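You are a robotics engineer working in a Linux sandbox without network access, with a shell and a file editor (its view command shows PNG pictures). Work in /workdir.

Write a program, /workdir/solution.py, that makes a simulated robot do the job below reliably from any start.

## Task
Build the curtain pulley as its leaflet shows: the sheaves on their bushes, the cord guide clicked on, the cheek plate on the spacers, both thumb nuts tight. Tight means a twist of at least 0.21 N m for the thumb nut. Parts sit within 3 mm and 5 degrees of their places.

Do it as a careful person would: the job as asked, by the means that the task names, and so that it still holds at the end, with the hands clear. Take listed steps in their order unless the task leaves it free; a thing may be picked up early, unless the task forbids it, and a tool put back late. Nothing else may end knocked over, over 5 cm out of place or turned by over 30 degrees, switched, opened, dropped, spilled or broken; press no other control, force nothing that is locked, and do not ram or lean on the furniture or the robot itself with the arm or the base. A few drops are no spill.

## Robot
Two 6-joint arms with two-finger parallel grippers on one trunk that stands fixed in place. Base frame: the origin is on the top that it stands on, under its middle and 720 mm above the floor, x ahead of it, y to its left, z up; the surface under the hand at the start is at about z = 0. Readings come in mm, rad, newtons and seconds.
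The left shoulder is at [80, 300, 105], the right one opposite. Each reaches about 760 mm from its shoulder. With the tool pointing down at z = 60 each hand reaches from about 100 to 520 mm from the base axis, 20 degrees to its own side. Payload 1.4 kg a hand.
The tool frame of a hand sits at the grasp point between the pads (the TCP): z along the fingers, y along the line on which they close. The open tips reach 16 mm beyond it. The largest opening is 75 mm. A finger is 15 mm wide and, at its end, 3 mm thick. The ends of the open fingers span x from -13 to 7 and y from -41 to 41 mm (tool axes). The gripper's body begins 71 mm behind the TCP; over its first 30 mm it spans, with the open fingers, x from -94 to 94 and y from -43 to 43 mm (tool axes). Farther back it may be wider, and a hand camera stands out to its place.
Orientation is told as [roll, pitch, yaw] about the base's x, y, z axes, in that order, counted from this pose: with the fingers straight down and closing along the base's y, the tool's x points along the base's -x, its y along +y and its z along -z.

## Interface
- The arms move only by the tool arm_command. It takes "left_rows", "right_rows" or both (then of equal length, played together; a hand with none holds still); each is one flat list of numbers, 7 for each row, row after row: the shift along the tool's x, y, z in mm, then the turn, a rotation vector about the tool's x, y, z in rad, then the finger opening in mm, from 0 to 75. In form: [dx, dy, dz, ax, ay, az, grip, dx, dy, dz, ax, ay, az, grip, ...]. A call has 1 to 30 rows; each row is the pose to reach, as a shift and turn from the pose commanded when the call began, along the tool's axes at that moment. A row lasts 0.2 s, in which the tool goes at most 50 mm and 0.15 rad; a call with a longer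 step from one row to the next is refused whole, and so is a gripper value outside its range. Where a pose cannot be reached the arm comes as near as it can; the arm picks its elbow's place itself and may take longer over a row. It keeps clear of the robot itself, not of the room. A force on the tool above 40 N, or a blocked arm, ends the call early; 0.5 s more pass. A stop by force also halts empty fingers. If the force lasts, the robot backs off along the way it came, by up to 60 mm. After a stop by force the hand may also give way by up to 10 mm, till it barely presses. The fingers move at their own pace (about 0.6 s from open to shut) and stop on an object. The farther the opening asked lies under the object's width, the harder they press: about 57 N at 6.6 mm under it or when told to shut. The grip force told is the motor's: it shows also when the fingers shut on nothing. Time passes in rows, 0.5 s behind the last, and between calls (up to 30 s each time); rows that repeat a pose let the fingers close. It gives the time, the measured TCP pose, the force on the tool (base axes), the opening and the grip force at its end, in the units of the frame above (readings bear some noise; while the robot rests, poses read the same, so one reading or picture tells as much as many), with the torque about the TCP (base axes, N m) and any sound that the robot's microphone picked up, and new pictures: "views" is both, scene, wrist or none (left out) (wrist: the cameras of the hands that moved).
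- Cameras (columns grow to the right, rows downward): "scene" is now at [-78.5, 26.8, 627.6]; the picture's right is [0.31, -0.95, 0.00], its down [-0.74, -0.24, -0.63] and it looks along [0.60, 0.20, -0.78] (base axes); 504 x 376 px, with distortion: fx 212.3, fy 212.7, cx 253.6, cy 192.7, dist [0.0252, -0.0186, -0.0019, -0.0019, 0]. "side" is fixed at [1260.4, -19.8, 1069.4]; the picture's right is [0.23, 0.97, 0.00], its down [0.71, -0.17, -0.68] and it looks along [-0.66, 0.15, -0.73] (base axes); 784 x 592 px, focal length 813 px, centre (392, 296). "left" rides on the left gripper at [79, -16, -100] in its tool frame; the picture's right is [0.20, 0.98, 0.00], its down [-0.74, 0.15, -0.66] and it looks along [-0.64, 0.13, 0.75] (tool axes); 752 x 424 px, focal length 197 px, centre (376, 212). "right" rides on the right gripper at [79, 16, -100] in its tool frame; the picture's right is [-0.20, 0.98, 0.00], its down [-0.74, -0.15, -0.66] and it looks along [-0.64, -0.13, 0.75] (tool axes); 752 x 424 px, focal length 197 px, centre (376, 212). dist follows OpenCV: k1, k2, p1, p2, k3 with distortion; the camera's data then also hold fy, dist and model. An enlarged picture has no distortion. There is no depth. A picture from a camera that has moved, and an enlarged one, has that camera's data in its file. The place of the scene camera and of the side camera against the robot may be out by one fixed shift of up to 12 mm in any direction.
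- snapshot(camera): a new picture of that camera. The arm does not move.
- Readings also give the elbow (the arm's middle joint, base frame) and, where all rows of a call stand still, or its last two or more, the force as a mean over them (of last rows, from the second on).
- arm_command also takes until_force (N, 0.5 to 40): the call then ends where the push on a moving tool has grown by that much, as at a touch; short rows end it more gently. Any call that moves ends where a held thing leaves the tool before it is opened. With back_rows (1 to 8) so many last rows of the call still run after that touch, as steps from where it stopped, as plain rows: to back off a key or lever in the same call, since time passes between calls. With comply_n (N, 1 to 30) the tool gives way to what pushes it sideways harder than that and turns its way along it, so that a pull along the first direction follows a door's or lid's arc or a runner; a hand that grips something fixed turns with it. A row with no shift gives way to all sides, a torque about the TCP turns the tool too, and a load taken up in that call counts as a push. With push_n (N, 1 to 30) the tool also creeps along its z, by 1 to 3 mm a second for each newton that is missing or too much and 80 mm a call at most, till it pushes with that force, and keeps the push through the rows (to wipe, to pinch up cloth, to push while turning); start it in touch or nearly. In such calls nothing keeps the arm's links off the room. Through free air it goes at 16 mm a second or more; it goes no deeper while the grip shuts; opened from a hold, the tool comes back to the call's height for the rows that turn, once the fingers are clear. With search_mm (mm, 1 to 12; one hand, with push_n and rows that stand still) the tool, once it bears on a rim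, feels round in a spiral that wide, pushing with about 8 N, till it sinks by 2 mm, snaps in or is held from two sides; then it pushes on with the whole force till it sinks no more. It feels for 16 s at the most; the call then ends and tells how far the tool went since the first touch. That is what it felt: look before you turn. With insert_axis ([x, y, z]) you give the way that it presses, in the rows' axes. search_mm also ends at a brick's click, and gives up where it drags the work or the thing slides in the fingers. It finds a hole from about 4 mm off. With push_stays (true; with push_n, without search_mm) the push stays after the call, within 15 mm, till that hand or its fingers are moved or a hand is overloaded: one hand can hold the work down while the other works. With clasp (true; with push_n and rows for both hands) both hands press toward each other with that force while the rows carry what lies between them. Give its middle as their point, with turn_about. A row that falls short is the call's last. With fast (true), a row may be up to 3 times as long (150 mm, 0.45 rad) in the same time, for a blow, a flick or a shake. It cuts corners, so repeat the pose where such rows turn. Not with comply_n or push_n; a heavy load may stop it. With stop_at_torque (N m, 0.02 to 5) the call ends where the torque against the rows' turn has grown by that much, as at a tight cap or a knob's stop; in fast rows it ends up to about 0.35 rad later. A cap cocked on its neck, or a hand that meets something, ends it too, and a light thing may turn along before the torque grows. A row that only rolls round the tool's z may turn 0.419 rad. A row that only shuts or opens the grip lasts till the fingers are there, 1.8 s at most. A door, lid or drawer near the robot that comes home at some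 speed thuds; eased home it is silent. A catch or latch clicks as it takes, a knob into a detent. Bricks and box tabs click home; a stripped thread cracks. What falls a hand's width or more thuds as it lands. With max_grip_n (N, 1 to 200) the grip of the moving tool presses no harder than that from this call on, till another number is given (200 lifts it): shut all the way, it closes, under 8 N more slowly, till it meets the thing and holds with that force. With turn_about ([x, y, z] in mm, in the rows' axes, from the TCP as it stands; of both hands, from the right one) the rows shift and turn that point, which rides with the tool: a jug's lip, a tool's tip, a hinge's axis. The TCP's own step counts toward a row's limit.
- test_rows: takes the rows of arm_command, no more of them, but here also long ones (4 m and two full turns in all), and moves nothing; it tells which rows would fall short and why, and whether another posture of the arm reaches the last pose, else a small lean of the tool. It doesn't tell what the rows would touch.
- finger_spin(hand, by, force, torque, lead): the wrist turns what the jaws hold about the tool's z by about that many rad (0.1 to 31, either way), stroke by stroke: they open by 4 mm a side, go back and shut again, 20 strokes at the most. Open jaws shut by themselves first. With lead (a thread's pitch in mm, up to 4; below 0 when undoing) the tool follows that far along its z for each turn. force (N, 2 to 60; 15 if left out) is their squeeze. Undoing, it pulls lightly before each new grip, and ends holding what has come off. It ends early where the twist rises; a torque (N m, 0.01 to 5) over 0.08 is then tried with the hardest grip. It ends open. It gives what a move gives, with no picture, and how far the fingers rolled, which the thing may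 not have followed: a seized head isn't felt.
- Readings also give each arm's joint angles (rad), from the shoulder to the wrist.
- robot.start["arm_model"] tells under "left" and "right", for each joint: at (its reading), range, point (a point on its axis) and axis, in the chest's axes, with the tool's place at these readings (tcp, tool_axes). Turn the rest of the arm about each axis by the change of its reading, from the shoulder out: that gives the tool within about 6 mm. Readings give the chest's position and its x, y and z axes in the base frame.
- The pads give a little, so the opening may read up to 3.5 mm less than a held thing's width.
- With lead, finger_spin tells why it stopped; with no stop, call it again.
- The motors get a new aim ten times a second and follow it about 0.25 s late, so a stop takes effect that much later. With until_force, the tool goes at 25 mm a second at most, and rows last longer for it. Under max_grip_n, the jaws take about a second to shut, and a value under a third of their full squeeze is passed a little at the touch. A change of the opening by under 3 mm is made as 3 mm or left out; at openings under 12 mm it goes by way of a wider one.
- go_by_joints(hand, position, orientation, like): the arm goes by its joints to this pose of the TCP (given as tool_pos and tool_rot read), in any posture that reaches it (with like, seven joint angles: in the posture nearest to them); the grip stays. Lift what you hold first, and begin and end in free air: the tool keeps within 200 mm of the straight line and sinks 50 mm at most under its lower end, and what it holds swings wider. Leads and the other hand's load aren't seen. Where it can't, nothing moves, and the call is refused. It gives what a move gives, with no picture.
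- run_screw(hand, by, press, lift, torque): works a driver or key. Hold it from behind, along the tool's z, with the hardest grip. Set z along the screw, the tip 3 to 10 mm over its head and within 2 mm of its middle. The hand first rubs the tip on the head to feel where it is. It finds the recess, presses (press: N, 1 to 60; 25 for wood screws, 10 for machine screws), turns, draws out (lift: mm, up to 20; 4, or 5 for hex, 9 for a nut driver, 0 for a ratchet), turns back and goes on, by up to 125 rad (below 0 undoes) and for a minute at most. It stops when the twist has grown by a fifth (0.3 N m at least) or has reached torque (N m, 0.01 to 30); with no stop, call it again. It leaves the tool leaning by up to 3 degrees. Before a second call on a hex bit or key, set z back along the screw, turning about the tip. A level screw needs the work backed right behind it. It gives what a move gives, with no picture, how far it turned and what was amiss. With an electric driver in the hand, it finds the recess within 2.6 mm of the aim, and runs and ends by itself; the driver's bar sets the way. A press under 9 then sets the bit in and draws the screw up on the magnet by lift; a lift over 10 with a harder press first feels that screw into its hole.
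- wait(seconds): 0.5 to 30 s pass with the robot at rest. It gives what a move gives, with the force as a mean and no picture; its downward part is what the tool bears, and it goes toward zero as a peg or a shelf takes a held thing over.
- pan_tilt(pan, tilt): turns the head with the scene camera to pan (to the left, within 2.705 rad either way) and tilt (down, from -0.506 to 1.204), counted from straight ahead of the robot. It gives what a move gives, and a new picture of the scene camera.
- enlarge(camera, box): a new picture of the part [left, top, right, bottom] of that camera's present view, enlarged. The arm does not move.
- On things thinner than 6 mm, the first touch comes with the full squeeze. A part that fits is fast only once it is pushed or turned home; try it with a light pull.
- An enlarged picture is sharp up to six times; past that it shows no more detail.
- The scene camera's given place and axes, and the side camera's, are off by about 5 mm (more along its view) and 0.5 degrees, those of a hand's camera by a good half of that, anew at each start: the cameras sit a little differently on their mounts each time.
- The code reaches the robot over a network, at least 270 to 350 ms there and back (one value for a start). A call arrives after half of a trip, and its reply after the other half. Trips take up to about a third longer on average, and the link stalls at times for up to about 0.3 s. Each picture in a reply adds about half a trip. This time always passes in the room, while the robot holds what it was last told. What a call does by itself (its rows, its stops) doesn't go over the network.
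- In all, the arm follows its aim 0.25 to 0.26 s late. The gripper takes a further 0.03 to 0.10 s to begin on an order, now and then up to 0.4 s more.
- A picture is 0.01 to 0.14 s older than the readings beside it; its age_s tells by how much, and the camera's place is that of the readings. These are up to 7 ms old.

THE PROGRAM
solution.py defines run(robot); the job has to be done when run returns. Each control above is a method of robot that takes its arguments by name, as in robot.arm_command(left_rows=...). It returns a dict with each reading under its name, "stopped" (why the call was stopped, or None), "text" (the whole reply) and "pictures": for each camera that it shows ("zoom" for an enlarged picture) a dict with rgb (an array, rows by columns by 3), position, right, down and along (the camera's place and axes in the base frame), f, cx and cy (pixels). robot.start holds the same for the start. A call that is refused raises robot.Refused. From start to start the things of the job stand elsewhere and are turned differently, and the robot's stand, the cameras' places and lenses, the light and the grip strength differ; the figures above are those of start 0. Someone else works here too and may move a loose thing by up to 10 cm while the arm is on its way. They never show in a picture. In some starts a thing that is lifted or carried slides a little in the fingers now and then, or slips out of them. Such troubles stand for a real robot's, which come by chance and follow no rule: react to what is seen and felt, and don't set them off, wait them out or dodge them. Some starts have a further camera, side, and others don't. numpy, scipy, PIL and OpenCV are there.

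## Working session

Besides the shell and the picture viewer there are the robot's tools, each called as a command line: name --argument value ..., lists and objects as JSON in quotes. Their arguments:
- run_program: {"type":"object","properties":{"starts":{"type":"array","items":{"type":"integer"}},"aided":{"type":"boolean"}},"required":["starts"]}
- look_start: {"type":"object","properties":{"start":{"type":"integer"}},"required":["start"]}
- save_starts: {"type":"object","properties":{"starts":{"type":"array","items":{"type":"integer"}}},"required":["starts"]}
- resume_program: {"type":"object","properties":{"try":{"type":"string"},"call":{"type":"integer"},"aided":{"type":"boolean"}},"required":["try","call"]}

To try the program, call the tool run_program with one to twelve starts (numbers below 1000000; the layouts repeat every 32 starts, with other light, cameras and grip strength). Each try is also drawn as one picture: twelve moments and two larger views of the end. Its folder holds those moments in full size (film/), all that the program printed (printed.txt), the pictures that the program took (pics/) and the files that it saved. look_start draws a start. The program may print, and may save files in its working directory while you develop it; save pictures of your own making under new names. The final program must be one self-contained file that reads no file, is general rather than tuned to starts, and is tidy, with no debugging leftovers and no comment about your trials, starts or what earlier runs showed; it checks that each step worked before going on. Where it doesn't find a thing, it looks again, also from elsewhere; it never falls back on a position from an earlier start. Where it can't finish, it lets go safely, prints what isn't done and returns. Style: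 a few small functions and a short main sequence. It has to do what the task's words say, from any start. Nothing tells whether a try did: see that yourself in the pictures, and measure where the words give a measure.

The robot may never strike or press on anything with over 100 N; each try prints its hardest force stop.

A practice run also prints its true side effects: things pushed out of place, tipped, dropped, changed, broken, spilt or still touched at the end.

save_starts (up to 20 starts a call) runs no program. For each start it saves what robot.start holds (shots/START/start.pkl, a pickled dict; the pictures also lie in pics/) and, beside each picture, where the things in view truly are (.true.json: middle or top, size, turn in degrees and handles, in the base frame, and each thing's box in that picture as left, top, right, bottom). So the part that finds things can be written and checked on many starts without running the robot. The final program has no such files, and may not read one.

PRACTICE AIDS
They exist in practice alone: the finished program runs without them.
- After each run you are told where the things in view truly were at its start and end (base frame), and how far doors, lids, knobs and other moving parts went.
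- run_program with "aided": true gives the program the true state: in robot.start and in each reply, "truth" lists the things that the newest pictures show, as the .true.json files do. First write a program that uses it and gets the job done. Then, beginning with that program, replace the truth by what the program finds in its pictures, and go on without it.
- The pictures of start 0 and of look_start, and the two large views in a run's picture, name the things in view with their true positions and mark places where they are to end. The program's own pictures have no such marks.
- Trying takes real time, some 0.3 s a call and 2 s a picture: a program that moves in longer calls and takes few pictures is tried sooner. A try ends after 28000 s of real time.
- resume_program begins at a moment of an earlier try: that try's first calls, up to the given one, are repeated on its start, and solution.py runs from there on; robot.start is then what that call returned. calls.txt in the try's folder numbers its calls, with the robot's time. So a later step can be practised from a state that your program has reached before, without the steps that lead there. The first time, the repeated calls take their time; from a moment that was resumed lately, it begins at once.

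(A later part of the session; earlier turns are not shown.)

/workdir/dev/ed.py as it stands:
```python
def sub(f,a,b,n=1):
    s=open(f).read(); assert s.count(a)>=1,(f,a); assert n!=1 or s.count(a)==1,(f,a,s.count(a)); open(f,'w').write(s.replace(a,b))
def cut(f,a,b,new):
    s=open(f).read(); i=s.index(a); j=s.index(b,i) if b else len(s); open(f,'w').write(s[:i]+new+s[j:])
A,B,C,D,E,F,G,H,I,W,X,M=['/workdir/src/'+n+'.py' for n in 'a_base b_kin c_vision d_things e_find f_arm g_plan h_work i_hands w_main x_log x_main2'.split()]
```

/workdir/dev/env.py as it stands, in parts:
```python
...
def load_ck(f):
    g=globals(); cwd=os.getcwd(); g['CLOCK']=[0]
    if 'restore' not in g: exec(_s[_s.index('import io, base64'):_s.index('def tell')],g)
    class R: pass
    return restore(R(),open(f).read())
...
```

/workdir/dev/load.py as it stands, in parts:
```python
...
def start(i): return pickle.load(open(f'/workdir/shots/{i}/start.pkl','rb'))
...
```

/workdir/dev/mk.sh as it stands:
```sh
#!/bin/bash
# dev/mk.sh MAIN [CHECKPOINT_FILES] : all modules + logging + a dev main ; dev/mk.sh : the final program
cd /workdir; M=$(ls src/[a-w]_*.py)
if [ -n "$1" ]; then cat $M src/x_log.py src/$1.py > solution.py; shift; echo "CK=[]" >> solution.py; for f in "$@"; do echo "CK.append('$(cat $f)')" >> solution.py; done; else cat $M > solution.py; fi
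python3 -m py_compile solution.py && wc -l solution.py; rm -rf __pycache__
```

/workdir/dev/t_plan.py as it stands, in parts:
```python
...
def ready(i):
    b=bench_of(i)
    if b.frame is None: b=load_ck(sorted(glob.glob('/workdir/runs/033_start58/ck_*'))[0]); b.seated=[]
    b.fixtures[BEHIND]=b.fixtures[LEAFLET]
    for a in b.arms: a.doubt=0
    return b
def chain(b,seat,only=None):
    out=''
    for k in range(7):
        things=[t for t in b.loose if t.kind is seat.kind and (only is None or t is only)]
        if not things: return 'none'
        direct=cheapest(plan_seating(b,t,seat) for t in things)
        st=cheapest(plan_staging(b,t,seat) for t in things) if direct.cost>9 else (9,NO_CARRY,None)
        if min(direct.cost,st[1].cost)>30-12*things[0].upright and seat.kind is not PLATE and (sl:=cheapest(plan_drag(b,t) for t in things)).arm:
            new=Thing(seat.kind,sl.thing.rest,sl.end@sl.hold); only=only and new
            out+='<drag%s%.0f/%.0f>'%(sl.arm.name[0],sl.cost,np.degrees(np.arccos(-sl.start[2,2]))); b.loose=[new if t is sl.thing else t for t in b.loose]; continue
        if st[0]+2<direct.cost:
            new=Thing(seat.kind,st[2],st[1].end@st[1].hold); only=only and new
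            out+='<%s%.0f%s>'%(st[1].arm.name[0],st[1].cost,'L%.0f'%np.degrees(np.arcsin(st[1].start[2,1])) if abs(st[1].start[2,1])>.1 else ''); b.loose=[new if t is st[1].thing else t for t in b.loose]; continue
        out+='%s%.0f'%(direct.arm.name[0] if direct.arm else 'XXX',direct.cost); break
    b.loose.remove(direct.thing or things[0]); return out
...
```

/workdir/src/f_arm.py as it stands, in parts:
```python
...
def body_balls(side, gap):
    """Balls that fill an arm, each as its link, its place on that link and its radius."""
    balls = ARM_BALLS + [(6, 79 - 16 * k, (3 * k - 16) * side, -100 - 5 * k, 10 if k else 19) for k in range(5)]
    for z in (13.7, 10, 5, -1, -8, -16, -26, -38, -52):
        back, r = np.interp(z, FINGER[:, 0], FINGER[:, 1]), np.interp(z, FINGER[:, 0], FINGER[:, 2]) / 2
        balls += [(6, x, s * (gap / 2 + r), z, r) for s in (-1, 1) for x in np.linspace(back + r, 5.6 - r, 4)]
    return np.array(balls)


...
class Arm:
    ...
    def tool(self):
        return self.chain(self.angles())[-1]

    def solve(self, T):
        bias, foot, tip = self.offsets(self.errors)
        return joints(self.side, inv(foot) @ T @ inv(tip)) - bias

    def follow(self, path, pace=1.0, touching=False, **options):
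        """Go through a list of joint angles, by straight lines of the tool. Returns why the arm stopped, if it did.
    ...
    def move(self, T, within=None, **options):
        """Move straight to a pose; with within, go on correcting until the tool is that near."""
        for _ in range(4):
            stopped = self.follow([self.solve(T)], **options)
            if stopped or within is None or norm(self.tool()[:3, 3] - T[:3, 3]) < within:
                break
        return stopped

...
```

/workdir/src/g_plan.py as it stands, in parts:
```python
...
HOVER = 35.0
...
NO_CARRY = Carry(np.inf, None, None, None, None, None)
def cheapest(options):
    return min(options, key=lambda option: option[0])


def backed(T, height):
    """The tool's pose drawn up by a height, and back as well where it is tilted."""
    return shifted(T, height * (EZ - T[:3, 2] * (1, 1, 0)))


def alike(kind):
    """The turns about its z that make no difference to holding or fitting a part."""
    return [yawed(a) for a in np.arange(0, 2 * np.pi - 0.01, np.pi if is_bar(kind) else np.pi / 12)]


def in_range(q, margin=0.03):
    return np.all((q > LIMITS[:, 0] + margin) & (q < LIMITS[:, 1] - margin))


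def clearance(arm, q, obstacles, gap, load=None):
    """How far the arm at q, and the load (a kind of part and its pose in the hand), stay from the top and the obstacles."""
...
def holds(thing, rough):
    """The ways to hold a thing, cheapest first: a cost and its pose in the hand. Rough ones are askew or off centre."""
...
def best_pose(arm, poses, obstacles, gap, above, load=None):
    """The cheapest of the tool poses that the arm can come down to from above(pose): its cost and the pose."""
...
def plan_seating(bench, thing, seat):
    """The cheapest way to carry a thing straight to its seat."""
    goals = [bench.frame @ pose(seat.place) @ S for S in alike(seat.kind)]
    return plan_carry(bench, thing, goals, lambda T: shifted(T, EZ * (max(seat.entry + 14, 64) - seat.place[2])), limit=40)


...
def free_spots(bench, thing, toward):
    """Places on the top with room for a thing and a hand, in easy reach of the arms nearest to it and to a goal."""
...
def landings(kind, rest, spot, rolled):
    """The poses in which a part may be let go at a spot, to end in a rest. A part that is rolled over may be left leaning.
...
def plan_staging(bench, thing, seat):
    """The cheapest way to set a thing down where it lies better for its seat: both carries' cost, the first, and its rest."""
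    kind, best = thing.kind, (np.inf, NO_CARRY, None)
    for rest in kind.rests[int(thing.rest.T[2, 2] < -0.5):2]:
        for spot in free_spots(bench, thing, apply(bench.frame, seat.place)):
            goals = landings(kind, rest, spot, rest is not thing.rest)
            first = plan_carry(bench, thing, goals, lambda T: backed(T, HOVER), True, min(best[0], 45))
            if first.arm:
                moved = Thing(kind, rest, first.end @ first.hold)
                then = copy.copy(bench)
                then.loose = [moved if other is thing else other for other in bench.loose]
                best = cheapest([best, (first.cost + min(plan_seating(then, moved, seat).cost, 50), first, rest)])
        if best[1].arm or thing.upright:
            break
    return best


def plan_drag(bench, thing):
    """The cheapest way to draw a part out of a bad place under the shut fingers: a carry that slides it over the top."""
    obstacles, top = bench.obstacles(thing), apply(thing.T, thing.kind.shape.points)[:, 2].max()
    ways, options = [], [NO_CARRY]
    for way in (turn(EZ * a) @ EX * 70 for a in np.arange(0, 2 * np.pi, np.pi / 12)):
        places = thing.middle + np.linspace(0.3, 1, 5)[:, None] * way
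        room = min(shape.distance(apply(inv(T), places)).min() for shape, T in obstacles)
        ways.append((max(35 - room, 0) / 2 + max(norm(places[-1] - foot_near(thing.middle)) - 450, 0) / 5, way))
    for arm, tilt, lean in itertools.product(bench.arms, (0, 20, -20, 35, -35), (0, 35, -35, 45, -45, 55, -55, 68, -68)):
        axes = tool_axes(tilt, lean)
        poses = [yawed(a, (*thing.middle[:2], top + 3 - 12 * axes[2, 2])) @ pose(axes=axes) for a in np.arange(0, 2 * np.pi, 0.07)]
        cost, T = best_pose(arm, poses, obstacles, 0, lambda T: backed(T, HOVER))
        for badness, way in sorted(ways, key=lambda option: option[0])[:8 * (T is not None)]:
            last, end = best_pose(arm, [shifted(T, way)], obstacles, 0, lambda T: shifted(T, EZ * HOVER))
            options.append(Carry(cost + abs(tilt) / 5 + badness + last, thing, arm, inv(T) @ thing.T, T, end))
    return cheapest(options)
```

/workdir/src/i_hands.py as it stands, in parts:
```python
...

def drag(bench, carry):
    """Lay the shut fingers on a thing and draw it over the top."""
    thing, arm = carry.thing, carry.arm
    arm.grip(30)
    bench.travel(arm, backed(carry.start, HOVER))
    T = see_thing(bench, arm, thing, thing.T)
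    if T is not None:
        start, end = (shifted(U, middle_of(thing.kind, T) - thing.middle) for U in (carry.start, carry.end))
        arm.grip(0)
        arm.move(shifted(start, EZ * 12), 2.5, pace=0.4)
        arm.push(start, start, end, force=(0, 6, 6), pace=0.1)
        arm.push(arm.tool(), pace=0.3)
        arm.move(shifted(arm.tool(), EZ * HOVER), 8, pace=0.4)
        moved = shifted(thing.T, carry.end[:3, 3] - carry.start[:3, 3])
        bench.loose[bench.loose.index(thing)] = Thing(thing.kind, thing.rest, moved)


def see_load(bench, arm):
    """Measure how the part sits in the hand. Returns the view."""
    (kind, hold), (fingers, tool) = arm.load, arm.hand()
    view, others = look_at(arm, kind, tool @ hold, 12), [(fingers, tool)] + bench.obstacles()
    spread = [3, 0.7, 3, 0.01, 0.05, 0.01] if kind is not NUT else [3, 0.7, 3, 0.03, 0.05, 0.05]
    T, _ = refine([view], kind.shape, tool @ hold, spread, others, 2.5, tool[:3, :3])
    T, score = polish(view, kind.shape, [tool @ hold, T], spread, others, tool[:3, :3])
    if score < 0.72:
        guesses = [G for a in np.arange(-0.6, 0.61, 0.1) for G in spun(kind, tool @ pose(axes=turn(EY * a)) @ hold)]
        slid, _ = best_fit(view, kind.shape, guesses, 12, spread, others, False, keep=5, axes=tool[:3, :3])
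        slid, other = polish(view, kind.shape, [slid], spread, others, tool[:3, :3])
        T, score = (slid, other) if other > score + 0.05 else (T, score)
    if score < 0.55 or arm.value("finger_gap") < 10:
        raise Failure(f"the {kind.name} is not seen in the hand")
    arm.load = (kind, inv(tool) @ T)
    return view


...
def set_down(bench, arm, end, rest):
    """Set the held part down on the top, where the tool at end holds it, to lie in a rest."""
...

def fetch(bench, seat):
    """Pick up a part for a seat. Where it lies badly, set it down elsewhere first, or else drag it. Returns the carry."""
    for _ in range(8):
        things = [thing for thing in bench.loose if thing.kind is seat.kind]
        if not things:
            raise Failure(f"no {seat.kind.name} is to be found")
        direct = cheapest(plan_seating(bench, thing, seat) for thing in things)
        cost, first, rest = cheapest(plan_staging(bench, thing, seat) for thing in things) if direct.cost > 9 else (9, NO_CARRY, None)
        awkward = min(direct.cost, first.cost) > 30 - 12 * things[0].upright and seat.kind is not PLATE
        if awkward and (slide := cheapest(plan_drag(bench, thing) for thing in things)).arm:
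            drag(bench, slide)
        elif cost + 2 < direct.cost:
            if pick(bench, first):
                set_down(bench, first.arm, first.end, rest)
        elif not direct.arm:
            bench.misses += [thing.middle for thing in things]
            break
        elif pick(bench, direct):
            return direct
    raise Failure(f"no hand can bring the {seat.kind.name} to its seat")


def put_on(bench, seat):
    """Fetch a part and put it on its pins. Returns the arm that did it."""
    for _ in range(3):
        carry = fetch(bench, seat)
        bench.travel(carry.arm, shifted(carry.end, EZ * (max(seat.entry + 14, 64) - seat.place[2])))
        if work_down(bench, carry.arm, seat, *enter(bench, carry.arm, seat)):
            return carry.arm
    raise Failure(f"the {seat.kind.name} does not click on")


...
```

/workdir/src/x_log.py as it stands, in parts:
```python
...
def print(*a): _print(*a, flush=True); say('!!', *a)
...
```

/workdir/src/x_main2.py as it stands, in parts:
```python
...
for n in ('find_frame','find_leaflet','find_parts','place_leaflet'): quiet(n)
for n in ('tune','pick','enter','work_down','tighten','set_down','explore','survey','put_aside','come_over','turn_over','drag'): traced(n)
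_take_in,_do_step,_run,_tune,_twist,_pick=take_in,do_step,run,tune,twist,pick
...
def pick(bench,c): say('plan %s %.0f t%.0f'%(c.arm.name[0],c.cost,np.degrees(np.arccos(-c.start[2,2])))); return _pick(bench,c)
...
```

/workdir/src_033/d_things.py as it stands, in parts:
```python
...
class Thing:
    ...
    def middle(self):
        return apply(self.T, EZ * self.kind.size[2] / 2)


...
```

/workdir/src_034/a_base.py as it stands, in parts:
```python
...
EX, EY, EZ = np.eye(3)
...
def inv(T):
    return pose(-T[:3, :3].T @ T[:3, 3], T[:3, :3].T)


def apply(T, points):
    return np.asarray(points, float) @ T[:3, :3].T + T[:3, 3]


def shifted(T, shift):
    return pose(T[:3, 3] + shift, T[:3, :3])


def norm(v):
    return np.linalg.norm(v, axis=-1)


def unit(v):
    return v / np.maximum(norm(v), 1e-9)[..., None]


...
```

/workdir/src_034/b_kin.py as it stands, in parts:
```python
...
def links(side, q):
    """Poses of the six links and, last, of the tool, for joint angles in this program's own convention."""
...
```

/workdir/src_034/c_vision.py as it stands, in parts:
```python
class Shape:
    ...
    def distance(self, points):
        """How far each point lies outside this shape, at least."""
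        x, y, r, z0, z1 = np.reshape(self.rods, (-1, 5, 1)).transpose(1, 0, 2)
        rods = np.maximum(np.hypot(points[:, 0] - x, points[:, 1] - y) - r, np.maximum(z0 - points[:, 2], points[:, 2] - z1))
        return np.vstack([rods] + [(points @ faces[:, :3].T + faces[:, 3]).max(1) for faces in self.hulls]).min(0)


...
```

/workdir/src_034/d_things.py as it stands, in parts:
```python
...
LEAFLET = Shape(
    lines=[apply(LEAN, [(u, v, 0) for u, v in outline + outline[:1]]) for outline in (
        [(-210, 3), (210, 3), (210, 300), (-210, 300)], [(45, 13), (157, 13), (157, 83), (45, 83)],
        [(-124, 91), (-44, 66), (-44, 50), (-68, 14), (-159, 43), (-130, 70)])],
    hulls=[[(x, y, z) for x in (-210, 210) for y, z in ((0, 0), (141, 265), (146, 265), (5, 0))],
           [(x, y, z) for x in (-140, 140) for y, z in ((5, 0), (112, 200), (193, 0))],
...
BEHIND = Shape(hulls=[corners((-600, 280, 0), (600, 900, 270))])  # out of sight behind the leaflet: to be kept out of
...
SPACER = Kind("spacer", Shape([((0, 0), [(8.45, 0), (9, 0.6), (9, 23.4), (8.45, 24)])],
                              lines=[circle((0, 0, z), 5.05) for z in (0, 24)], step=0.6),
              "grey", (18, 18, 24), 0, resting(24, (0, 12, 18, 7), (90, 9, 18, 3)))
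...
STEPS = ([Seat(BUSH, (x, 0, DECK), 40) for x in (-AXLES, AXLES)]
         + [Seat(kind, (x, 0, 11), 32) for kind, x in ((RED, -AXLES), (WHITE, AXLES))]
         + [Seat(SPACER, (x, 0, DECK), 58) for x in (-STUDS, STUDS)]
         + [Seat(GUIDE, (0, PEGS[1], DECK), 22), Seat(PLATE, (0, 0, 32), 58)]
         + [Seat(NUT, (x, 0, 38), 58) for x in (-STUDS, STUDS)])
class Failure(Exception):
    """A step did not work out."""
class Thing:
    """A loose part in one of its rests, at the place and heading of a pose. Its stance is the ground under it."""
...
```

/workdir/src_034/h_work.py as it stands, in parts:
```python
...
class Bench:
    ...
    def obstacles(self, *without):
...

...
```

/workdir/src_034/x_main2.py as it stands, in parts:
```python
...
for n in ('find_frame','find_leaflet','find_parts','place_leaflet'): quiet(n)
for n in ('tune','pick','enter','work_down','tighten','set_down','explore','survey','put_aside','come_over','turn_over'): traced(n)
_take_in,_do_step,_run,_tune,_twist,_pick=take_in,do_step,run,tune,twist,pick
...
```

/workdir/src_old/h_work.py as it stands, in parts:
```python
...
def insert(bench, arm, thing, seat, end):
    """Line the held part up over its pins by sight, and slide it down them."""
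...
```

```bash
cd /workdir/dev && cat > t_push.py <<'E'
from t_plan import *
import t_plan, env
def worst(arm,q,obs,gap=0):
    balls=body_balls(arm.side,gap); fr=arm.chain(q)[balls[:,0].astype(int)]; P=np.einsum('bij,bj->bi',fr[:,:3,:3],balls[:,1:4])+fr[:,:3,3]
    o=[((sh.distance(apply(inv(T),P))-balls[:,4]),n) for n,(sh,T) in enumerate(obs)]
    d,n=min(o,key=lambda x:x[0].min()); k=d.argmin(); return round(d.min()),balls[k].round().astype(int).tolist()
for f in ('035_start35/ck_353*',3,'035_start41/ck_344*',9):
  for more in (0,1):
    env.TILTS=(0, 10, -10, 20, -20, 28, -28, 35, -35, 42, -42, 48, -48, 53)+((56,) if more else ())
    env.LEANS=(0,14,-14,26,-26)+((7,-7,20,-20) if more else ())
    for d in (0,8,16,24,32):
        b=load_ck(glob.glob('/workdir/runs/'+f)[0]) if type(f)==str else ready(f)
        if type(f)!=str:
            for s in STEPS[:5]:
                b.seated.append(s); b.loose.remove(min([t for t in b.loose if t.kind is s.kind],key=lambda t:t.middle[0]))
        th=max([t for t in b.loose if t.kind is SPACER],key=lambda t:t.middle[0])
        L=b.fixtures[LEAFLET]; away=unit((apply(L,(0,150,0))-th.middle)*(1,1,0))
        b.fixtures[LEAFLET]=b.fixtures[BEHIND]=shifted(L,away*d)
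        st=plan_staging(b,th,STEPS[5]); c=st[1]
        if c.arm:
            q=c.arm.solve(c.start); h=c.arm.solve(backed(c.start,HOVER))
            print(f,more,d,'staged %.0f first %.0f'%(st[0],c.cost), c.arm.name,np.degrees(np.arccos(-c.start[2,2])).round(),np.degrees(np.arcsin(c.start[2,1])).round(),q.round(2),round(clearance(c.arm,q,b.obstacles(th),36),1),worst(c.arm,q,[(LEAFLET,L)],36),worst(c.arm,h,[(LEAFLET,L)],36),flush=True)
        else: print(f,more,d,'none',flush=True)
E
time python3 t_push.py
```

```text
035_start35/ck_353* 0 0 none
035_start35/ck_353* 0 8 staged 28 first 26 right 53.0 0.0 [0.13 1.2  0.58 0.45 0.32 0.25] 2.1 (-5, [6, -10, -28, -84, 20]) (2, [6, -6, -30, -52, 12])
035_start35/ck_353* 0 16 staged 23 first 22 right 53.0 17.0 [0.14 1.28 0.42 0.59 0.48 0.78] 5.7 (-3, [6, -32, -28, -84, 20]) (9, [6, -42, -30, -52, 12])
035_start35/ck_353* 0 24 staged 22 first 21 right 53.0 17.0 [0.09 1.13 0.73 0.36 0.24 0.56] 5.3 (-10, [6, -10, -28, -84, 20]) (-5, [6, -6, -30, -52, 12])
035_start35/ck_353* 0 32 staged 21 first 19 right 53.0 17.0 [0.09 1.13 0.73 0.36 0.24 0.56] 7.7 (-10, [6, -10, -28, -84, 20]) (-5, [6, -6, -30, -52, 12])
035_start35/ck_353* 1 0 none
035_start35/ck_353* 1 8 staged 28 first 26 right 53.0 0.0 [0.13 1.2  0.58 0.45 0.32 0.25] 2.1 (-5, [6, -10, -28, -84, 20]) (2, [6, -6, -30, -52, 12])
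035_start35/ck_353* 1 16 staged 21 first 20 right 51.0 13.0 [0.11 1.28 0.41 0.59 0.35 0.6 ] 7.6 (-7, [6, -10, -28, -84, 20]) (4, [6, -18, -30, -52, 12])
035_start35/ck_353* 1 24 staged 22 first 21 right 53.0 17.0 [0.09 1.13 0.73 0.36 0.24 0.56] 5.3 (-10, [6, -10, -28, -84, 20]) (-5, [6, -6, -30, -52, 12])
035_start35/ck_353* 1 32 staged 21 first 19 right 53.0 17.0 [0.09 1.13 0.73 0.36 0.24 0.56] 7.7 (-10, [6, -10, -28, -84, 20]) (-5, [6, -6, -30, -52, 12])
3 0 0 none
3 0 8 staged 35 first 33 right 57.0 15.0 [0.15 1.2  0.63 0.42 0.52 0.7 ] 2.5 (-2, [6, -55, -28, -84, 20]) (12, [6, -35, -27, -38, 9])
3 0 16 staged 26 first 25 right 53.0 0.0 [0.11 1.25 0.49 0.51 0.28 0.22] 2.9 (-7, [6, -10, -28, -84, 20]) (2, [6, -6, -30, -52, 12])
3 0 24 staged 22 first 20 right 53.0 17.0 [0.08 1.17 0.67 0.4  0.21 0.54] 5.6 (-12, [6, -10, -28, -84, 20]) (-5, [6, -6, -30, -52, 12])
3 0 32 staged 20 first 19 right 53.0 17.0 [0.08 1.17 0.67 0.4  0.21 0.54] 10.5 (-12, [6, -10, -28, -84, 20]) (-5, [6, -6, -30, -52, 12])
3 1 0 none
3 1 8 staged 35 first 33 right 57.0 15.0 [0.15 1.2  0.63 0.42 0.52 0.7 ] 2.5 (-2, [6, -55, -28, -84, 20]) (12, [6, -35, -27, -38, 9])
3 1 16 staged 26 first 24 right 53.0 4.0 [0.08 1.16 0.67 0.39 0.14 0.19] 4.2 (-8, [6, -10, -28, -84, 20]) (-4, [6, -6, -30, -52, 12])
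3 1 24 staged 22 first 20 right 53.0 17.0 [0.08 1.17 0.67 0.4  0.21 0.54] 5.6 (-12, [6, -10, -28, -84, 20]) (-5, [6, -6, -30, -52, 12])
3 1 32 staged 20 first 19 right 53.0 17.0 [0.08 1.17 0.67 0.4  0.21 0.54] 10.5 (-12, [6, -10, -28, -84, 20]) (-5, [6, -6, -30, -52, 12])
035_start41/ck_344* 0 0 none
035_start41/ck_344* 0 8 none
035_start41/ck_344* 0 16 none
035_start41/ck_344* 0 24 none
035_start41/ck_344* 0 32 none
035_start41/ck_344* 1 0 none
035_start41/ck_344* 1 8 none
035_start41/ck_344* 1 16 none
035_start41/ck_344* 1 24 none
035_start41/ck_344* 1 32 none
9 0 0 none
9 0 8 none
9 0 16 none
9 0 24 staged 27 first 25 left 53.0 -17.0 [-0.2   1.24  0.52  0.45 -0.07 -0.43] 2.1 (-10, [6, -18, -30, -52, 12]) (-5, [6, 1, -23, -16, 5])
9 0 32 staged 20 first 19 left 53.0 -17.0 [-0.2   1.24  0.52  0.45 -0.07 -0.43] 9.2 (-10, [6, -18, -30, -52, 12]) (-5, [6, 1, -23, -16, 5])
9 1 0 none
9 1 8 none
9 1 16 staged 42 first 41 left 56.0 -12.0 [-0.13  1.28  0.46  0.46  0.29 -0.05] 0.5 (-7, [6, -3, -27, -38, 9]) (2, [6, 3, -21, -1, 3])
9 1 24 staged 27 first 25 left 53.0 -17.0 [-0.2   1.24  0.52  0.45 -0.07 -0.43] 2.1 (-10, [6, -18, -30, -52, 12]) (-5, [6, 1, -23, -16, 5])
9 1 32 staged 20 first 19 left 53.0 -17.0 [-0.2   1.24  0.52  0.45 -0.07 -0.43] 9.2 (-10, [6, -18, -30, -52, 12]) (-5, [6, 1, -23, -16, 5])
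real	2m17.252s
user	2m16.830s
sys	0m0.115s
```

```bash
cd /workdir/dev && cat > t_push2.py <<'E'
from t_plan import *
import env
def worst(arm,q,obs,gap=0):
    balls=body_balls(arm.side,gap); fr=arm.chain(q)[balls[:,0].astype(int)]; P=np.einsum('bij,bj->bi',fr[:,:3,:3],balls[:,1:4])+fr[:,:3,3]
    o=[((sh.distance(apply(inv(T),P))-balls[:,4]),n) for n,(sh,T) in enumerate(obs)]+[(P[:,2]-balls[:,4]+10*(balls[:,4]<4),'top')]
    return [(n,round(d.min()),balls[d.argmin()].round().astype(int).tolist()) for d,n in o if d.min()<4]
b=load_ck(glob.glob('/workdir/runs/035_start41/ck_344*')[0]); arm=b.arms[1]; print(arm.errors)
th=max([t for t in b.loose if t.kind is SPACER],key=lambda t:t.middle[0]); obs=b.obstacles(th); print(th.middle,[k for k,v in enumerate(b.fixtures) if v is LEAFLET])
env.TILTS=(48,53,56,59); env.LEANS=(0,14,-14,26,-26)
for cost,hold in holds(th,True):
    for S in alike(SPACER):
        T=th.T@S@inv(hold); q=arm.solve(T)
        if in_range(q):
            w=worst(arm,q,obs,36)
            if min([x[1] for x in w]+[0])>-14: print(round(cost),q.round(2),T[2,3].round(),w)
E
python3 t_push2.py; python3 - <<'E'
import sys; sys.path.insert(0,'/workdir/dev')
from env import *
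for f in sorted(glob.glob('/workdir/runs/035_*')):
    b=load_ck(sorted(glob.glob(f+'/ck_*'))[0]); out=[]
    for a in b.arms:
        q=np.array([0,1.3,.33,.6,0,0]); out.append((a.chain(q)[-1][:3,3]-links(a.side,q)[-1][:3,3]).round())
    print(f[-7:],out)
E
```

```text
[ 0.003  0.002 -0.015 -0.075  0.05  -0.044 -2.893  6.761 -1.114  0.012 -0.002  0.     0.179  0.241  0.538  0.001 -0.    -0.001]
[762.919 153.485  12.   ] [1]
21 [-0.16  1.34  0.4   0.47  0.25  0.36] 27.0 [(1, -9, [6, -14, -27, -38, 9]), (3, -8, [6, 79, -16, -100, 19]), (6, 1, [6, 79, -16, -100, 19]), ('top', -12, [6, 79, -16, -100, 19])]
21 [-0.19  1.26  0.56  0.37  0.04 -0.06] 27.0 [(1, -12, [6, -6, -30, -52, 12]), ('top', -8, [6, 79, -16, -100, 19])]
21 [-0.25  1.28  0.52  0.4  -0.24 -0.22] 27.0 [(1, -10, [6, -42, -30, -52, 12]), ('top', -8, [6, 79, -16, -100, 19])]
22 [-0.17  1.32  0.43  0.46  0.26  0.5 ] 27.0 [(1, -8, [6, -14, -27, -38, 9]), (3, -5, [6, 79, -16, -100, 19]), (6, 3, [6, 79, -16, -100, 19]), ('top', -11, [6, 79, -16, -100, 19])]
22 [-0.23  1.25  0.58  0.36 -0.02  0.34] 27.0 [(1, -13, [6, -6, -30, -52, 12]), (3, -2, [6, 79, -16, -100, 19]), (6, 2, [6, 79, -16, -100, 19]), ('top', -11, [6, 79, -16, -100, 19])]
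22 [-0.18  1.28  0.53  0.38  0.03 -0.21] 27.0 [(1, -13, [6, -6, -30, -52, 12]), ('top', -3, [6, 79, -16, -100, 19])]
22 [-0.24  1.27  0.53  0.4  -0.24 -0.37] 27.0 [(1, -10, [6, -30, -30, -52, 12]), ('top', -3, [6, 79, -16, -100, 19])]
24 [-0.13  1.33  0.44  0.4   0.3  -0.03] 27.0 [(1, -6, [6, -3, -27, -38, 9]), (6, 2, [6, 79, -16, -100, 19]), ('top', -9, [6, 79, -16, -100, 19])]
24 [-0.19  1.19  0.73  0.22  0.02 -0.19] 27.0 [(1, -12, [6, -6, -30, -52, 12]), ('top', -9, [6, 79, -16, -100, 19])]
24 [-0.25  1.2   0.71  0.25 -0.27 -0.34] 27.0 [(1, -12, [6, -42, -30, -52, 12]), ('top', -9, [6, 79, -16, -100, 19])]
start32 [array([ 9., -4.,  5.]), array([ 12.,  -3., -13.])]
start35 [array([ 6., -4., -3.]), array([-1., -3., 11.])]
start36 [array([ 8.,  0., -1.]), array([10., -1.,  1.])]
start37 [array([  8., -13., -11.]), array([ 9., -9.,  3.])]
start38 [array([-2., -2., -2.]), array([-6., -0.,  9.])]
start39 [array([ 10.,  -1., -12.]), array([ 7., -2.,  4.])]
start40 [array([-13.,   3.,   1.]), array([-13.,   5.,  15.])]
start41 [array([16., -8.,  0.]), array([12., -2., 18.])]
start45 [array([ -3., -10.,  -3.]), array([ -4., -11., -10.])]
start54 [array([-7.,  5., 17.]), array([ 1.,  6., -2.])]
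start58 [array([-4.,  0.,  8.]), array([-2., -1., -0.])]
start63 [array([  0., -17.,   6.]), array([  4., -16.,  10.])]
```

```bash
cd /workdir && cp -r src src_040 && python3 - <<'E'
import sys; sys.path.insert(0,'dev')
from ed import *
cut(G,'\n\ndef plan_drag',None,'''

def crowding(bench, thing, by):
    """The bench with the leaflet as if it stood farther from a thing: it is light, and yields to a hand that brushes it."""
    eased, leaflet = copy.copy(bench), bench.fixtures[LEAFLET]
    aside = shifted(leaflet, by * unit((apply(leaflet, EY * 150) - thing.middle) * (1, 1, 0)))
    eased.fixtures = {**bench.fixtures, LEAFLET: aside, BEHIND: aside}
    return eased


def plan_fetch(bench, things, seat):
    """The next carry that brings one of some things toward a seat: the bench that it needs, the carry, and the rest
    in which it leaves the thing on the top, or None if it leads straight to the seat."""
    for by in (0, 12, 24, 36):
        eased = crowding(bench, things[0], by)
        direct = cheapest(plan_seating(eased, thing, seat) for thing in things)
        if direct.cost > 9:
            cost, first, rest = cheapest(plan_staging(eased, thing, seat) for thing in things)
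            if cost + 2 < direct.cost or (by and first.arm):
                return eased, first, rest
        if direct.arm:
            return eased, direct, None
    bench.misses += [thing.middle for thing in things]
    raise Failure(f"no hand can bring the {seat.kind.name} to its seat")
''')
sub(G,'48, -48, 53)','48, -48, 53, 56)')
cut(I,'def drag(','def see_load','')
cut(I,'def fetch(','def put_on','''def fetch(bench, seat):
    """Pick up a part for a seat. Where it lies badly, set it down elsewhere first. Returns the carry to the seat."""
    for _ in range(8):
        things = [thing for thing in bench.loose if thing.kind is seat.kind]
        if not things:
            raise Failure(f"no {seat.kind.name} is to be found")
        eased, carry, rest = plan_fetch(bench, things, seat)
        if pick(eased, carry):
            if rest is None:
                return carry
            set_down(bench, carry.arm, carry.end, rest)
    raise Failure(f"the {seat.kind.name} never lies well enough to be brought to its seat")


''')
sub(F,'10 if k else 19)','10 if k else 15)')
sub(F,'''        """Move straight to a pose; with within, go on correcting until the tool is that near."""
        for _ in range(4):
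            stopped = self.follow([self.solve(T)], **options)
            if stopped or within is None or norm(self.tool()[:3, 3] - T[:3, 3]) < within:
''','''        """Move straight to a pose; with within, go on correcting until the tool is that near, or far out, nearly so."""
        coarse = max(1, (norm(T[:2, 3] - (60, 300 * self.side)) - 480) / 60)
        for _ in range(4):
            stopped = self.follow([self.solve(T)], **options)
            if stopped or within is None or norm(self.tool()[:3, 3] - T[:3, 3]) < within * coarse:
''')
sub(M,",'turn_over','drag')",",'turn_over')")
cut('dev/t_plan.py','        direct=cheapest','    b.loose.remove','''        try: e,direct,rest=plan_fetch(b,things,seat)
        except Failure: out+='XXX'; direct=NO_CARRY; break
        by=norm(e.fixtures[LEAFLET][:3,3]-b.fixtures[LEAFLET][:3,3])
        tag='%s%.0f%s%s'%(direct.arm.name[0],direct.cost,'L%.0f'%np.degrees(np.arcsin(direct.start[2,1])) if abs(direct.start[2,1])>.1 else '','by%.0f/t%.0f'%(by,np.degrees(np.arccos(-direct.start[2,2]))) if by>1 else '')
        if rest is None: out+=tag; break
        new=Thing(seat.kind,rest,direct.end@direct.hold); only=only and new
        out+='<%s>'%tag; b.loose=[new if t is direct.thing else t for t in b.loose]
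''')
E
cd dev && cat > t_tmp.py <<'E'
from t_plan import *
for f in ('035_start35/ck_353*','035_start41/ck_344*'):
    b=load_ck(glob.glob('/workdir/runs/'+f)[0]); t0=time.time(); print(chain(b,STEPS[5]),time.time()-t0)
E
python3 t_tmp.py & python3 t_plan.py 3 & python3 t_plan.py 9; wait
```

```text
3 r3 l7 r5 l5 r5 <r32L8>r2 <r1>r3 <r19L11>r2 r7 [r13/35] r4 [r25/0] t13
<r32L8>r2 5.103971719741821
XXX 11.533451318740845
9 l1 l1 l6 l4 l2 <l24L-8by24/t54>l1 <l1>l1 <l7L-14>l1 l4 [l25/0] l4 [l25/0] t17
```

```bash
cd /workdir/dev && sed -i 's/>-14: print/>-15: print/; s/env.TILTS=(48,53,56,59)/env.TILTS=(53,56,59)/' t_push2.py && python3 t_push2.py; cat > t_tmp.py <<'E'
from t_plan import *
b=load_ck(glob.glob('/workdir/runs/035_start41/ck_344*')[0]); arm=b.arms[1]
th=max([t for t in b.loose if t.kind is SPACER],key=lambda t:t.middle[0])
for by in (24,36,60):
  e=crowding(b,th,by); obs=e.obstacles(th); print(by,apply(inv(e.fixtures[LEAFLET]),th.middle))
  for cost,hold in holds(th,True):
    c,T=best_pose(arm,[th.T@S@inv(hold) for S in alike(SPACER)],obs,36,lambda T:backed(T,HOVER))
    if T is not None: print('  ',round(cost),round(c),arm.solve(T).round(2))
E
python3 t_tmp.py
```

```text
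[ 0.003  0.002 -0.015 -0.075  0.05  -0.044 -2.893  6.761 -1.114  0.012 -0.002  0.     0.179  0.241  0.538  0.001 -0.    -0.001]
[762.919 153.485  12.   ] [1]
18 [-0.2   1.29  0.48  0.43  0.01  0.07] 26.0 [(1, -14, [6, -6, -30, -52, 12]), ('top', -5, [6, 79, -16, -100, 15])]
21 [-0.16  1.34  0.4   0.47  0.25  0.36] 27.0 [(1, -9, [6, -14, -27, -38, 9]), (3, -4, [6, 79, -16, -100, 15]), ('top', -8, [6, 79, -16, -100, 15])]
21 [-0.22  1.24  0.59  0.35 -0.02  0.19] 27.0 [(1, -14, [6, -6, -30, -52, 12]), ('top', -8, [6, 79, -16, -100, 15])]
21 [-0.19  1.26  0.56  0.37  0.04 -0.06] 27.0 [(1, -12, [6, -6, -30, -52, 12]), ('top', -4, [6, 79, -16, -100, 15])]
21 [-0.25  1.28  0.52  0.4  -0.24 -0.22] 27.0 [(1, -10, [6, -42, -30, -52, 12]), ('top', -4, [6, 79, -16, -100, 15])]
22 [-0.17  1.32  0.43  0.46  0.26  0.5 ] 27.0 [(1, -8, [6, -14, -27, -38, 9]), (3, -1, [6, 79, -16, -100, 15]), ('top', -7, [6, 79, -16, -100, 15])]
22 [-0.23  1.25  0.58  0.36 -0.02  0.34] 27.0 [(1, -13, [6, -6, -30, -52, 12]), (3, 2, [6, 79, -16, -100, 15]), ('top', -7, [6, 79, -16, -100, 15])]
22 [-0.18  1.28  0.53  0.38  0.03 -0.21] 27.0 [(1, -13, [6, -6, -30, -52, 12]), ('top', 1, [6, 79, -16, -100, 15])]
22 [-0.24  1.27  0.53  0.4  -0.24 -0.37] 27.0 [(1, -10, [6, -30, -30, -52, 12]), ('top', 1, [6, 79, -16, -100, 15])]
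24 [-0.16  1.23  0.65  0.29  0.29  0.47] 27.0 [(1, -10, [6, -25, -27, -38, 9]), (3, -1, [6, 79, -16, -100, 15]), ('top', -13, [6, 79, -16, -100, 15])]
24 [-0.22  1.18  0.75  0.21 -0.    0.32] 27.0 [(1, -14, [6, -30, -30, -52, 12]), (3, 3, [6, 79, -16, -100, 15]), ('top', -13, [6, 79, -16, -100, 15])]
24 [-0.28  1.25  0.61  0.3  -0.29  0.16] 27.0 [(1, -11, [6, -78, -28, -84, 20]), ('top', -13, [6, 79, -16, -100, 15])]
24 [-0.13  1.33  0.44  0.4   0.3  -0.03] 27.0 [(1, -6, [6, -3, -27, -38, 9]), ('top', -5, [6, 79, -16, -100, 15])]
24 [-0.19  1.19  0.73  0.22  0.02 -0.19] 27.0 [(1, -12, [6, -6, -30, -52, 12]), ('top', -5, [6, 79, -16, -100, 15])]
24 [-0.25  1.2   0.71  0.25 -0.27 -0.34] 27.0 [(1, -12, [6, -42, -30, -52, 12]), ('top', -5, [6, 79, -16, -100, 15])]
24 [-271.569   57.864   12.   ]
   22 17 [-0.18  1.28  0.53  0.38  0.03 -0.21]
36 [-282.933   54.009   12.   ]
   22 17 [-0.18  1.28  0.53  0.38  0.03 -0.21]
60 [-305.66    46.298   12.   ]
   22 17 [-0.18  1.28  0.53  0.38  0.03 -0.21]
```

```bash
cd /workdir && sed -i 's/True, min(best\[0\], 45))/True, min(best[0], 55))/' src/g_plan.py && cd dev && cat > t_tmp.py <<'E'
from t_plan import *
for f in ('035_start35/ck_353*','035_start41/ck_344*'):
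    b=load_ck(glob.glob('/workdir/runs/'+f)[0]); t0=time.time(); print(chain(b,STEPS[5]),time.time()-t0)
E
python3 t_tmp.py; cd .. && dev/mk.sh x_main2 runs/035_start35/ck_353* runs/035_start41/ck_344* && echo "LIMIT=6" >> solution.py
```

```text
<r32L8>r2 3.365628242492676
XXX 8.75974988937378
1711 solution.py
```

resume_program --try "035_start35" --call 353

```text
start 35: the program ran to its end; ended at 719 s after 52 calls; force stops 0; side effects: none; picture: runs/043_start35/film.png
truly, at the start (base frame, mm): bronze bush middle [616.0, 40.0, 12.0], turned -144.0 degrees; red sheave wheel middle [304.0, -21.0, 9.0], turned -173.0 degrees; spacer sleeve middle [351.0, 62.0, 12.0], turned 28.0 degrees; bronze bush middle [281.0, 81.0, 12.0], turned -118.0 degrees; white sheave wheel middle [410.0, 95.0, 9.0], turned 88.0 degrees; spacer sleeve middle [749.0, -262.0, 12.0], turned 76.0 degrees; cheek plate middle [721.0, -57.0, 19.0], turned -175.0 degrees; thumb nut middle [488.0, -198.0, 9.0], turned 17.0 degrees; thumb nut middle [233.0, -76.0, 9.0], turned 89.0 degrees; cord guide middle [182.0, -142.0, 9.0], turned 171.0 degrees; curtain pulley leaflet middle [455.0, -349.0, 133.0], turned -176.0 degrees; pulley frame middle [470.0, -59.0, 29.0], turned -180.0 degrees; batten rest middle [721.0, -57.0, 8.0], turned -175.0 degrees
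truly, at the end (base frame, mm): bronze bush middle [429.0, -60.0, 20.0], turned 172.0 degrees; red sheave wheel middle [512.0, -59.0, 20.0], turned 170.0 degrees; spacer sleeve middle [562.0, -60.0, 20.0], turned 0.0 degrees; bronze bush middle [511.0, -60.0, 20.0], turned -138.0 degrees; white sheave wheel middle [430.0, -61.0, 21.0], turned 73.0 degrees; spacer sleeve middle [378.0, -60.0, 20.0], turned 127.0 degrees; cheek plate middle [721.0, -57.0, 19.0], turned -175.0 degrees; thumb nut middle [488.0, -198.0, 9.0], turned 17.0 degrees; thumb nut middle [233.0, -76.0, 9.0], turned 89.0 degrees; cord guide middle [182.0, -142.0, 9.0], turned 171.0 degrees
Stopped: limit. Not done: cord guide, cheek plate, thumb nut, thumb nut.
```

resume_program --try "035_start41" --call 344

```text
start 41: the program ran to its end; ended at 912 s after 159 calls; force stops 0; side effects: none; picture: runs/044_start41/film.png
truly, at the start (base frame, mm): bronze bush middle [293.0, -10.0, 12.0], turned -24.0 degrees; red sheave wheel middle [95.0, 62.0, 9.0], turned 63.0 degrees; spacer sleeve middle [438.0, 406.0, 12.0], turned -173.0 degrees; bronze bush middle [203.0, 278.0, 12.0], turned 45.0 degrees; white sheave wheel middle [306.0, 368.0, 9.0], turned -144.0 degrees; spacer sleeve middle [744.0, 159.0, 12.0], turned -18.0 degrees; cheek plate middle [612.0, 303.0, 19.0], turned -113.0 degrees; thumb nut middle [470.0, 81.0, 9.0], turned -149.0 degrees; thumb nut middle [111.0, 180.0, 9.0], turned 122.0 degrees; cord guide middle [246.0, 195.0, 9.0], turned -147.0 degrees; pulley frame middle [374.0, 149.0, 29.0], turned -135.0 degrees; batten rest middle [612.0, 303.0, 8.0], turned -113.0 degrees; curtain pulley leaflet middle [597.0, -42.0, 133.0], turned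 -134.0 degrees; pinspot leaflet middle [832.0, -309.0, 133.0], turned 45.0 degrees
truly, at the end (base frame, mm): bronze bush middle [403.0, 177.0, 20.0], turned 7.0 degrees; red sheave wheel middle [403.0, 177.0, 21.0], turned 122.0 degrees; spacer sleeve middle [440.0, 214.0, 20.0], turned -164.0 degrees; bronze bush middle [346.0, 120.0, 20.0], turned 91.0 degrees; white sheave wheel middle [346.0, 119.0, 20.0], turned -177.0 degrees; spacer sleeve middle [744.0, 159.0, 12.0], turned -18.0 degrees; cheek plate middle [612.0, 303.0, 19.0], turned -113.0 degrees; thumb nut middle [470.0, 81.0, 9.0], turned -149.0 degrees; thumb nut middle [111.0, 180.0, 9.0], turned 122.0 degrees; cord guide middle [246.0, 195.0, 9.0], turned -147.0 degrees
Trouble: no hand can bring the spacer to its seat.
Trouble: no hand can bring the spacer to its seat.
Trouble: no hand can bring the spacer to its seat.
Trouble: no hand can bring the spacer to its seat.
Trouble: no hand can bring the spacer to its seat.
Trouble: no hand can bring the spacer to its seat.
Trouble: no hand can bring the spacer to its seat.
Stopped: the spacer could not be fitted. Not done: spacer, cord guide, cheek plate, thumb nut, thumb nut.
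```

```bash
cd /workdir; grep -v found runs/043_start35/trace.txt | head -32 | cut -c1-170; cd dev && cat > t_tmp.py <<'E'
from t_plan import *
b=load_ck(glob.glob('/workdir/runs/035_start41/ck_344*')[0]); arm=b.arms[1]
th=max([t for t in b.loose if t.kind is SPACER],key=lambda t:t.middle[0])
e=crowding(b,th,24); obs=e.obstacles(th)
for cost,hold in holds(th,True):
    c,T=best_pose(arm,[th.T@S@inv(hold) for S in alike(SPACER)],obs,36,lambda T:backed(T,HOVER))
    if T is not None:
        print('  ',round(cost),round(c),arm.solve(T).round(2))
        for spot in free_spots(e,th,apply(b.frame,STEPS[5].place)):
            print(spot,best_pose(arm,landings(SPACER,th.rest,spot,False)@inv(hold),obs,26,lambda T:backed(T,HOVER),(SPACER,hold))[0])
E
python3 t_tmp.py
```

```text
   0.0 restored [0.8, 37.9]
   0.0 CHECKPOINT 353 spacer
   0.0 plan r 32 t57
   0.0 pick  
 642.0    fit spacer [1] 0.94 [ 0.03  0.01  0.    0.03 -0.09  0.  ]
 643.8    move [ 725.4 -248.5   52.5] off [-0.4  0.1 -0.4] [ 0.3 -0.1 -0.2] F [-6.5 -1.1 -0.2] gap 36.5
 644.9    move [ 735.9 -254.2   38.5] off [ 0.1  0.1 -0.2] [-0.  -0.3 -0.1] F [-7.2 -1.  -0.7] gap 36.5
 645.9    move [ 741.8 -257.4   30.5] off [ 0.2 -0.1  1.3] [-0.1 -0.3 -0.2] F [-0.1 -0.2 -0.2] gap 36.5
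 647.4    grip 16.3 56.9
 648.4    move [ 715.7 -243.3   65.5] off [-0.3 -2.3 -4. ] [-0.2  1.1  0.2] F [5.9 1.6 0.3] gap 16.3
 648.4   pick -> True cpu 0
 648.4 set_down  right  
 654.1    fit spacer [2] 0.38 [ 5.21  0.69  1.21 -0.4   2.58  0.35]
 654.1    fit spacer [3] 0.48 [1.64 0.11 0.   0.14 0.69 0.08]
 658.9    move [140.2  41.6  36.8] off [0.1 0.9 0.6] [ 0.3 -0.   0.1] F [-0.1 -0.7 -0.2] gap 16.3
 659.9    move [140.   48.3  28.8] off [ 1.1 -0.2  0.3] [ 0.2 -0.  -0.2] F [ 0.5 -0.7  1.2] gap 16.3
 660.9    push [141.1  48.2  29.1] off [1.7 1.1 0.7] [ 0.4 -0.  -0.3] F 0 [ 0.9 -0.5  0.5] T [-0.01 -0.02 -0.03]
 664.2    push [143.3  19.7  64.8] off [ 0.6 -0.1 -2.2] [-0.2  0.2 -0.7] F 0 [ 0.3  0.9 -0.1] T [ 0.03 -0.04 -0.03]
 664.2 plan r 2 t10
 664.2 pick  
 675.4    fit spacer [4] 0.89 [-0.01  0.01  0.01  0.05 -0.01  0.  ]
 677.3    move [137.1  56.7  47. ] off [ 0.5 -0.7  0.1] [-0.3 -0.2 -0. ] F [ 0.3 -0.8  0.8] gap 36.1
 678.3    move [137.6  59.1  33. ] off [-0.5  0.7  1. ] [0.4 0.  0. ] F [0.5 0.  0.6] gap 36.1
 679.3    move [137.8  60.5  25. ] off [-0.1  0.5 -0.5] [ 0.1  0.1 -0.1] F [-0.3 -1.7  0. ] gap 36.1
 680.8    grip 16.7 57.2
 681.8    move [136.7  54.4  60. ] off [-0.5  0.1 -3.4] [-0.6  0.1 -0. ] F [ 0.  -1.1 -1.6] gap 16.7
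 681.8   pick -> True cpu 0
 684.8 enter  right ('spacer', (92.0, 0, 8.0))
 684.8    fit spacer [5] 0.95 [-0.52 -0.05 -0.19 -0.61 -0.05 -0.  ]
 684.8    fit frame [6] 0.80 [ 1.45 -1.01  0.46  0.03 -0.12  0.08]
 684.8   sight [ 1.   0.1 67.2] tilt [-0.  -0.6 -0. ]
 688.3    move [377.1 -61.8  91. ] off [-0.2 -0.6 -0.3] [ 0.1 -0.   0. ] F [-1.2 -1.5 -0.1] gap 16.7
   22 17 [-0.18  1.28  0.53  0.38  0.03 -0.21]
[440. 380.   0.] 16.72208329029069
[380. 340.   0.] 16.747802274583684
[400. 440.   0.] 16.734333649234475
[340. 400.   0.] 16.896756490440183
[280. -20.   0.] 16.710976073865144
[220.  40.   0.] 16.861064499419832
[300. 460.   0.] 16.89647552709001
[200. -40.   0.] 16.741630187746043
```

```bash
cd /workdir && sed -i 's/True, min(best\[0\], 55))/True, min(best[0], 65))/' src/g_plan.py && cd dev && cat > t_tmp.py <<'E'
from t_plan import *
for f in ('035_start41/ck_344*',):
    b=load_ck(glob.glob('/workdir/runs/'+f)[0]); t0=time.time(); print(chain(b,STEPS[5]),time.time()-t0)
E
python3 t_tmp.py; cd .. && dev/mk.sh x_main2 runs/035_start41/ck_344* && echo "LIMIT=6" >> solution.py
```

```text
<l56L-14by24/t60>r2 7.336118698120117
1710 solution.py
```

resume_program --try "035_start41" --call 344

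```text
start 41: the program ran to its end; ended at 2113 s after 610 calls; force stops 0; side effects: none; picture: runs/045_start41/film.png
truly, at the start (base frame, mm): bronze bush middle [293.0, -10.0, 12.0], turned -24.0 degrees; red sheave wheel middle [95.0, 62.0, 9.0], turned 63.0 degrees; spacer sleeve middle [438.0, 406.0, 12.0], turned -173.0 degrees; bronze bush middle [203.0, 278.0, 12.0], turned 45.0 degrees; white sheave wheel middle [306.0, 368.0, 9.0], turned -144.0 degrees; spacer sleeve middle [744.0, 159.0, 12.0], turned -18.0 degrees; cheek plate middle [612.0, 303.0, 19.0], turned -113.0 degrees; thumb nut middle [470.0, 81.0, 9.0], turned -149.0 degrees; thumb nut middle [111.0, 180.0, 9.0], turned 122.0 degrees; cord guide middle [246.0, 195.0, 9.0], turned -147.0 degrees; pulley frame middle [374.0, 149.0, 29.0], turned -135.0 degrees; batten rest middle [612.0, 303.0, 8.0], turned -113.0 degrees; curtain pulley leaflet middle [597.0, -42.0, 133.0], turned -134.0 degrees; pinspot leaflet middle [832.0, -309.0, 133.0], turned 45.0 degrees
truly, at the end (base frame, mm): bronze bush middle [403.0, 177.0, 20.0], turned 7.0 degrees; red sheave wheel middle [403.0, 177.0, 21.0], turned 122.0 degrees; spacer sleeve middle [440.0, 214.0, 20.0], turned -164.0 degrees; bronze bush middle [346.0, 120.0, 20.0], turned 91.0 degrees; white sheave wheel middle [346.0, 119.0, 20.0], turned -177.0 degrees; spacer sleeve middle [744.0, 159.0, 12.0], turned -18.0 degrees; cheek plate middle [612.0, 303.0, 19.0], turned -113.0 degrees; thumb nut middle [470.0, 81.0, 9.0], turned -149.0 degrees; thumb nut middle [111.0, 180.0, 9.0], turned 122.0 degrees; cord guide middle [246.0, 195.0, 9.0], turned -147.0 degrees
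Trouble: the spacer is not where it was.
Trouble: the spacer is not where it was.
Trouble: no spacer is to be found.
Trouble: no spacer is to be found.
Trouble: no spacer is to be found.
Trouble: no spacer is to be found.
Trouble: no spacer is to be found.
Stopped: the spacer could not be fitted. Not done: spacer, cord guide, cheek plate, thumb nut, thumb nut.
```

```bash
cd /workdir && grep -v found $(ls -d runs/* | tail -1)/trace.txt | head -40 | cut -c1-170
```

```text
   0.0 restored [0.9]
   0.0 CHECKPOINT 344 spacer
   0.0 plan l 56 t60
   0.0 pick  
 691.5    fit spacer [1] 0.43 [ 3.32 -0.9  -0.71 -0.03 -0.14 -0.  ]
 691.5 !! Trouble: the spacer is not where it was.
 699.5    move [694.8 174.6 110.6] off [  1.7  -2.1 -10. ] [-0.   0.8 -0.2] F [ 1.7 -0.6  0.3] gap 46.6
 709.6 survey 
 728.9   survey ->  cpu 14
 728.9 come_over  ('spacer', (92.0, 0, 8.0)) 10
 751.4    fit frame [4] 0.81 [ 0.07  1.81  0.64  0.04  0.15 -0.17]
 751.4    fit spacer [5] 0.35 [-1.37  0.27 -1.72  0.12 -0.03  0.  ]
 751.4   seated NONE
 751.4 explore  
 773.2 plan l 58 t60
 773.2 pick  
 790.1    fit spacer [7] 0.57 [-1.56  0.42  0.24 -0.03  0.02  0.  ]
 790.1 !! Trouble: the spacer is not where it was.
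 797.5    move [694.7 172.5  97.7] off [ 2.6 -2.3 -2.1] [-0.3 -0.5 -0.2] F [ 4.2 -0.5  0.2] gap 46.1
 807.4 survey 
 826.3   survey ->  cpu 14
 826.3 come_over  ('spacer', (92.0, 0, 8.0)) 10
 849.0    fit frame [10] 0.81 [ 0.2   0.18 -0.07  0.12  0.07 -0.04]
 849.0    fit spacer [11] 0.35 [-0.01  0.    0.   -0.04  0.02  0.  ]
 849.0   seated NONE
 849.0 explore  
1057.2   explore ->  cpu 54
1070.0 survey 
1088.9   survey ->  cpu 13
1088.9 come_over  ('spacer', (92.0, 0, 8.0)) 10
1111.1    fit frame [23] 0.79 [-0.23  1.14  1.53  0.09  0.29 -0.15]
1111.1    fit spacer [24] 0.31 [-1.22  0.32 -1.63 -0.28 -0.32 -0.  ]
1111.1   seated NONE
1111.1 explore  
1295.5   explore ->  cpu 46
1311.1 survey 
1330.0   survey ->  cpu 15
1330.0 come_over  ('spacer', (92.0, 0, 8.0)) 10
1353.7    fit frame [36] 0.81 [-0.05  0.46  0.36  0.15  0.13 -0.04]
1353.7    fit spacer [37] 0.38 [ 1.41 -0.11  1.88 -0.05  0.01 -0.  ]
```

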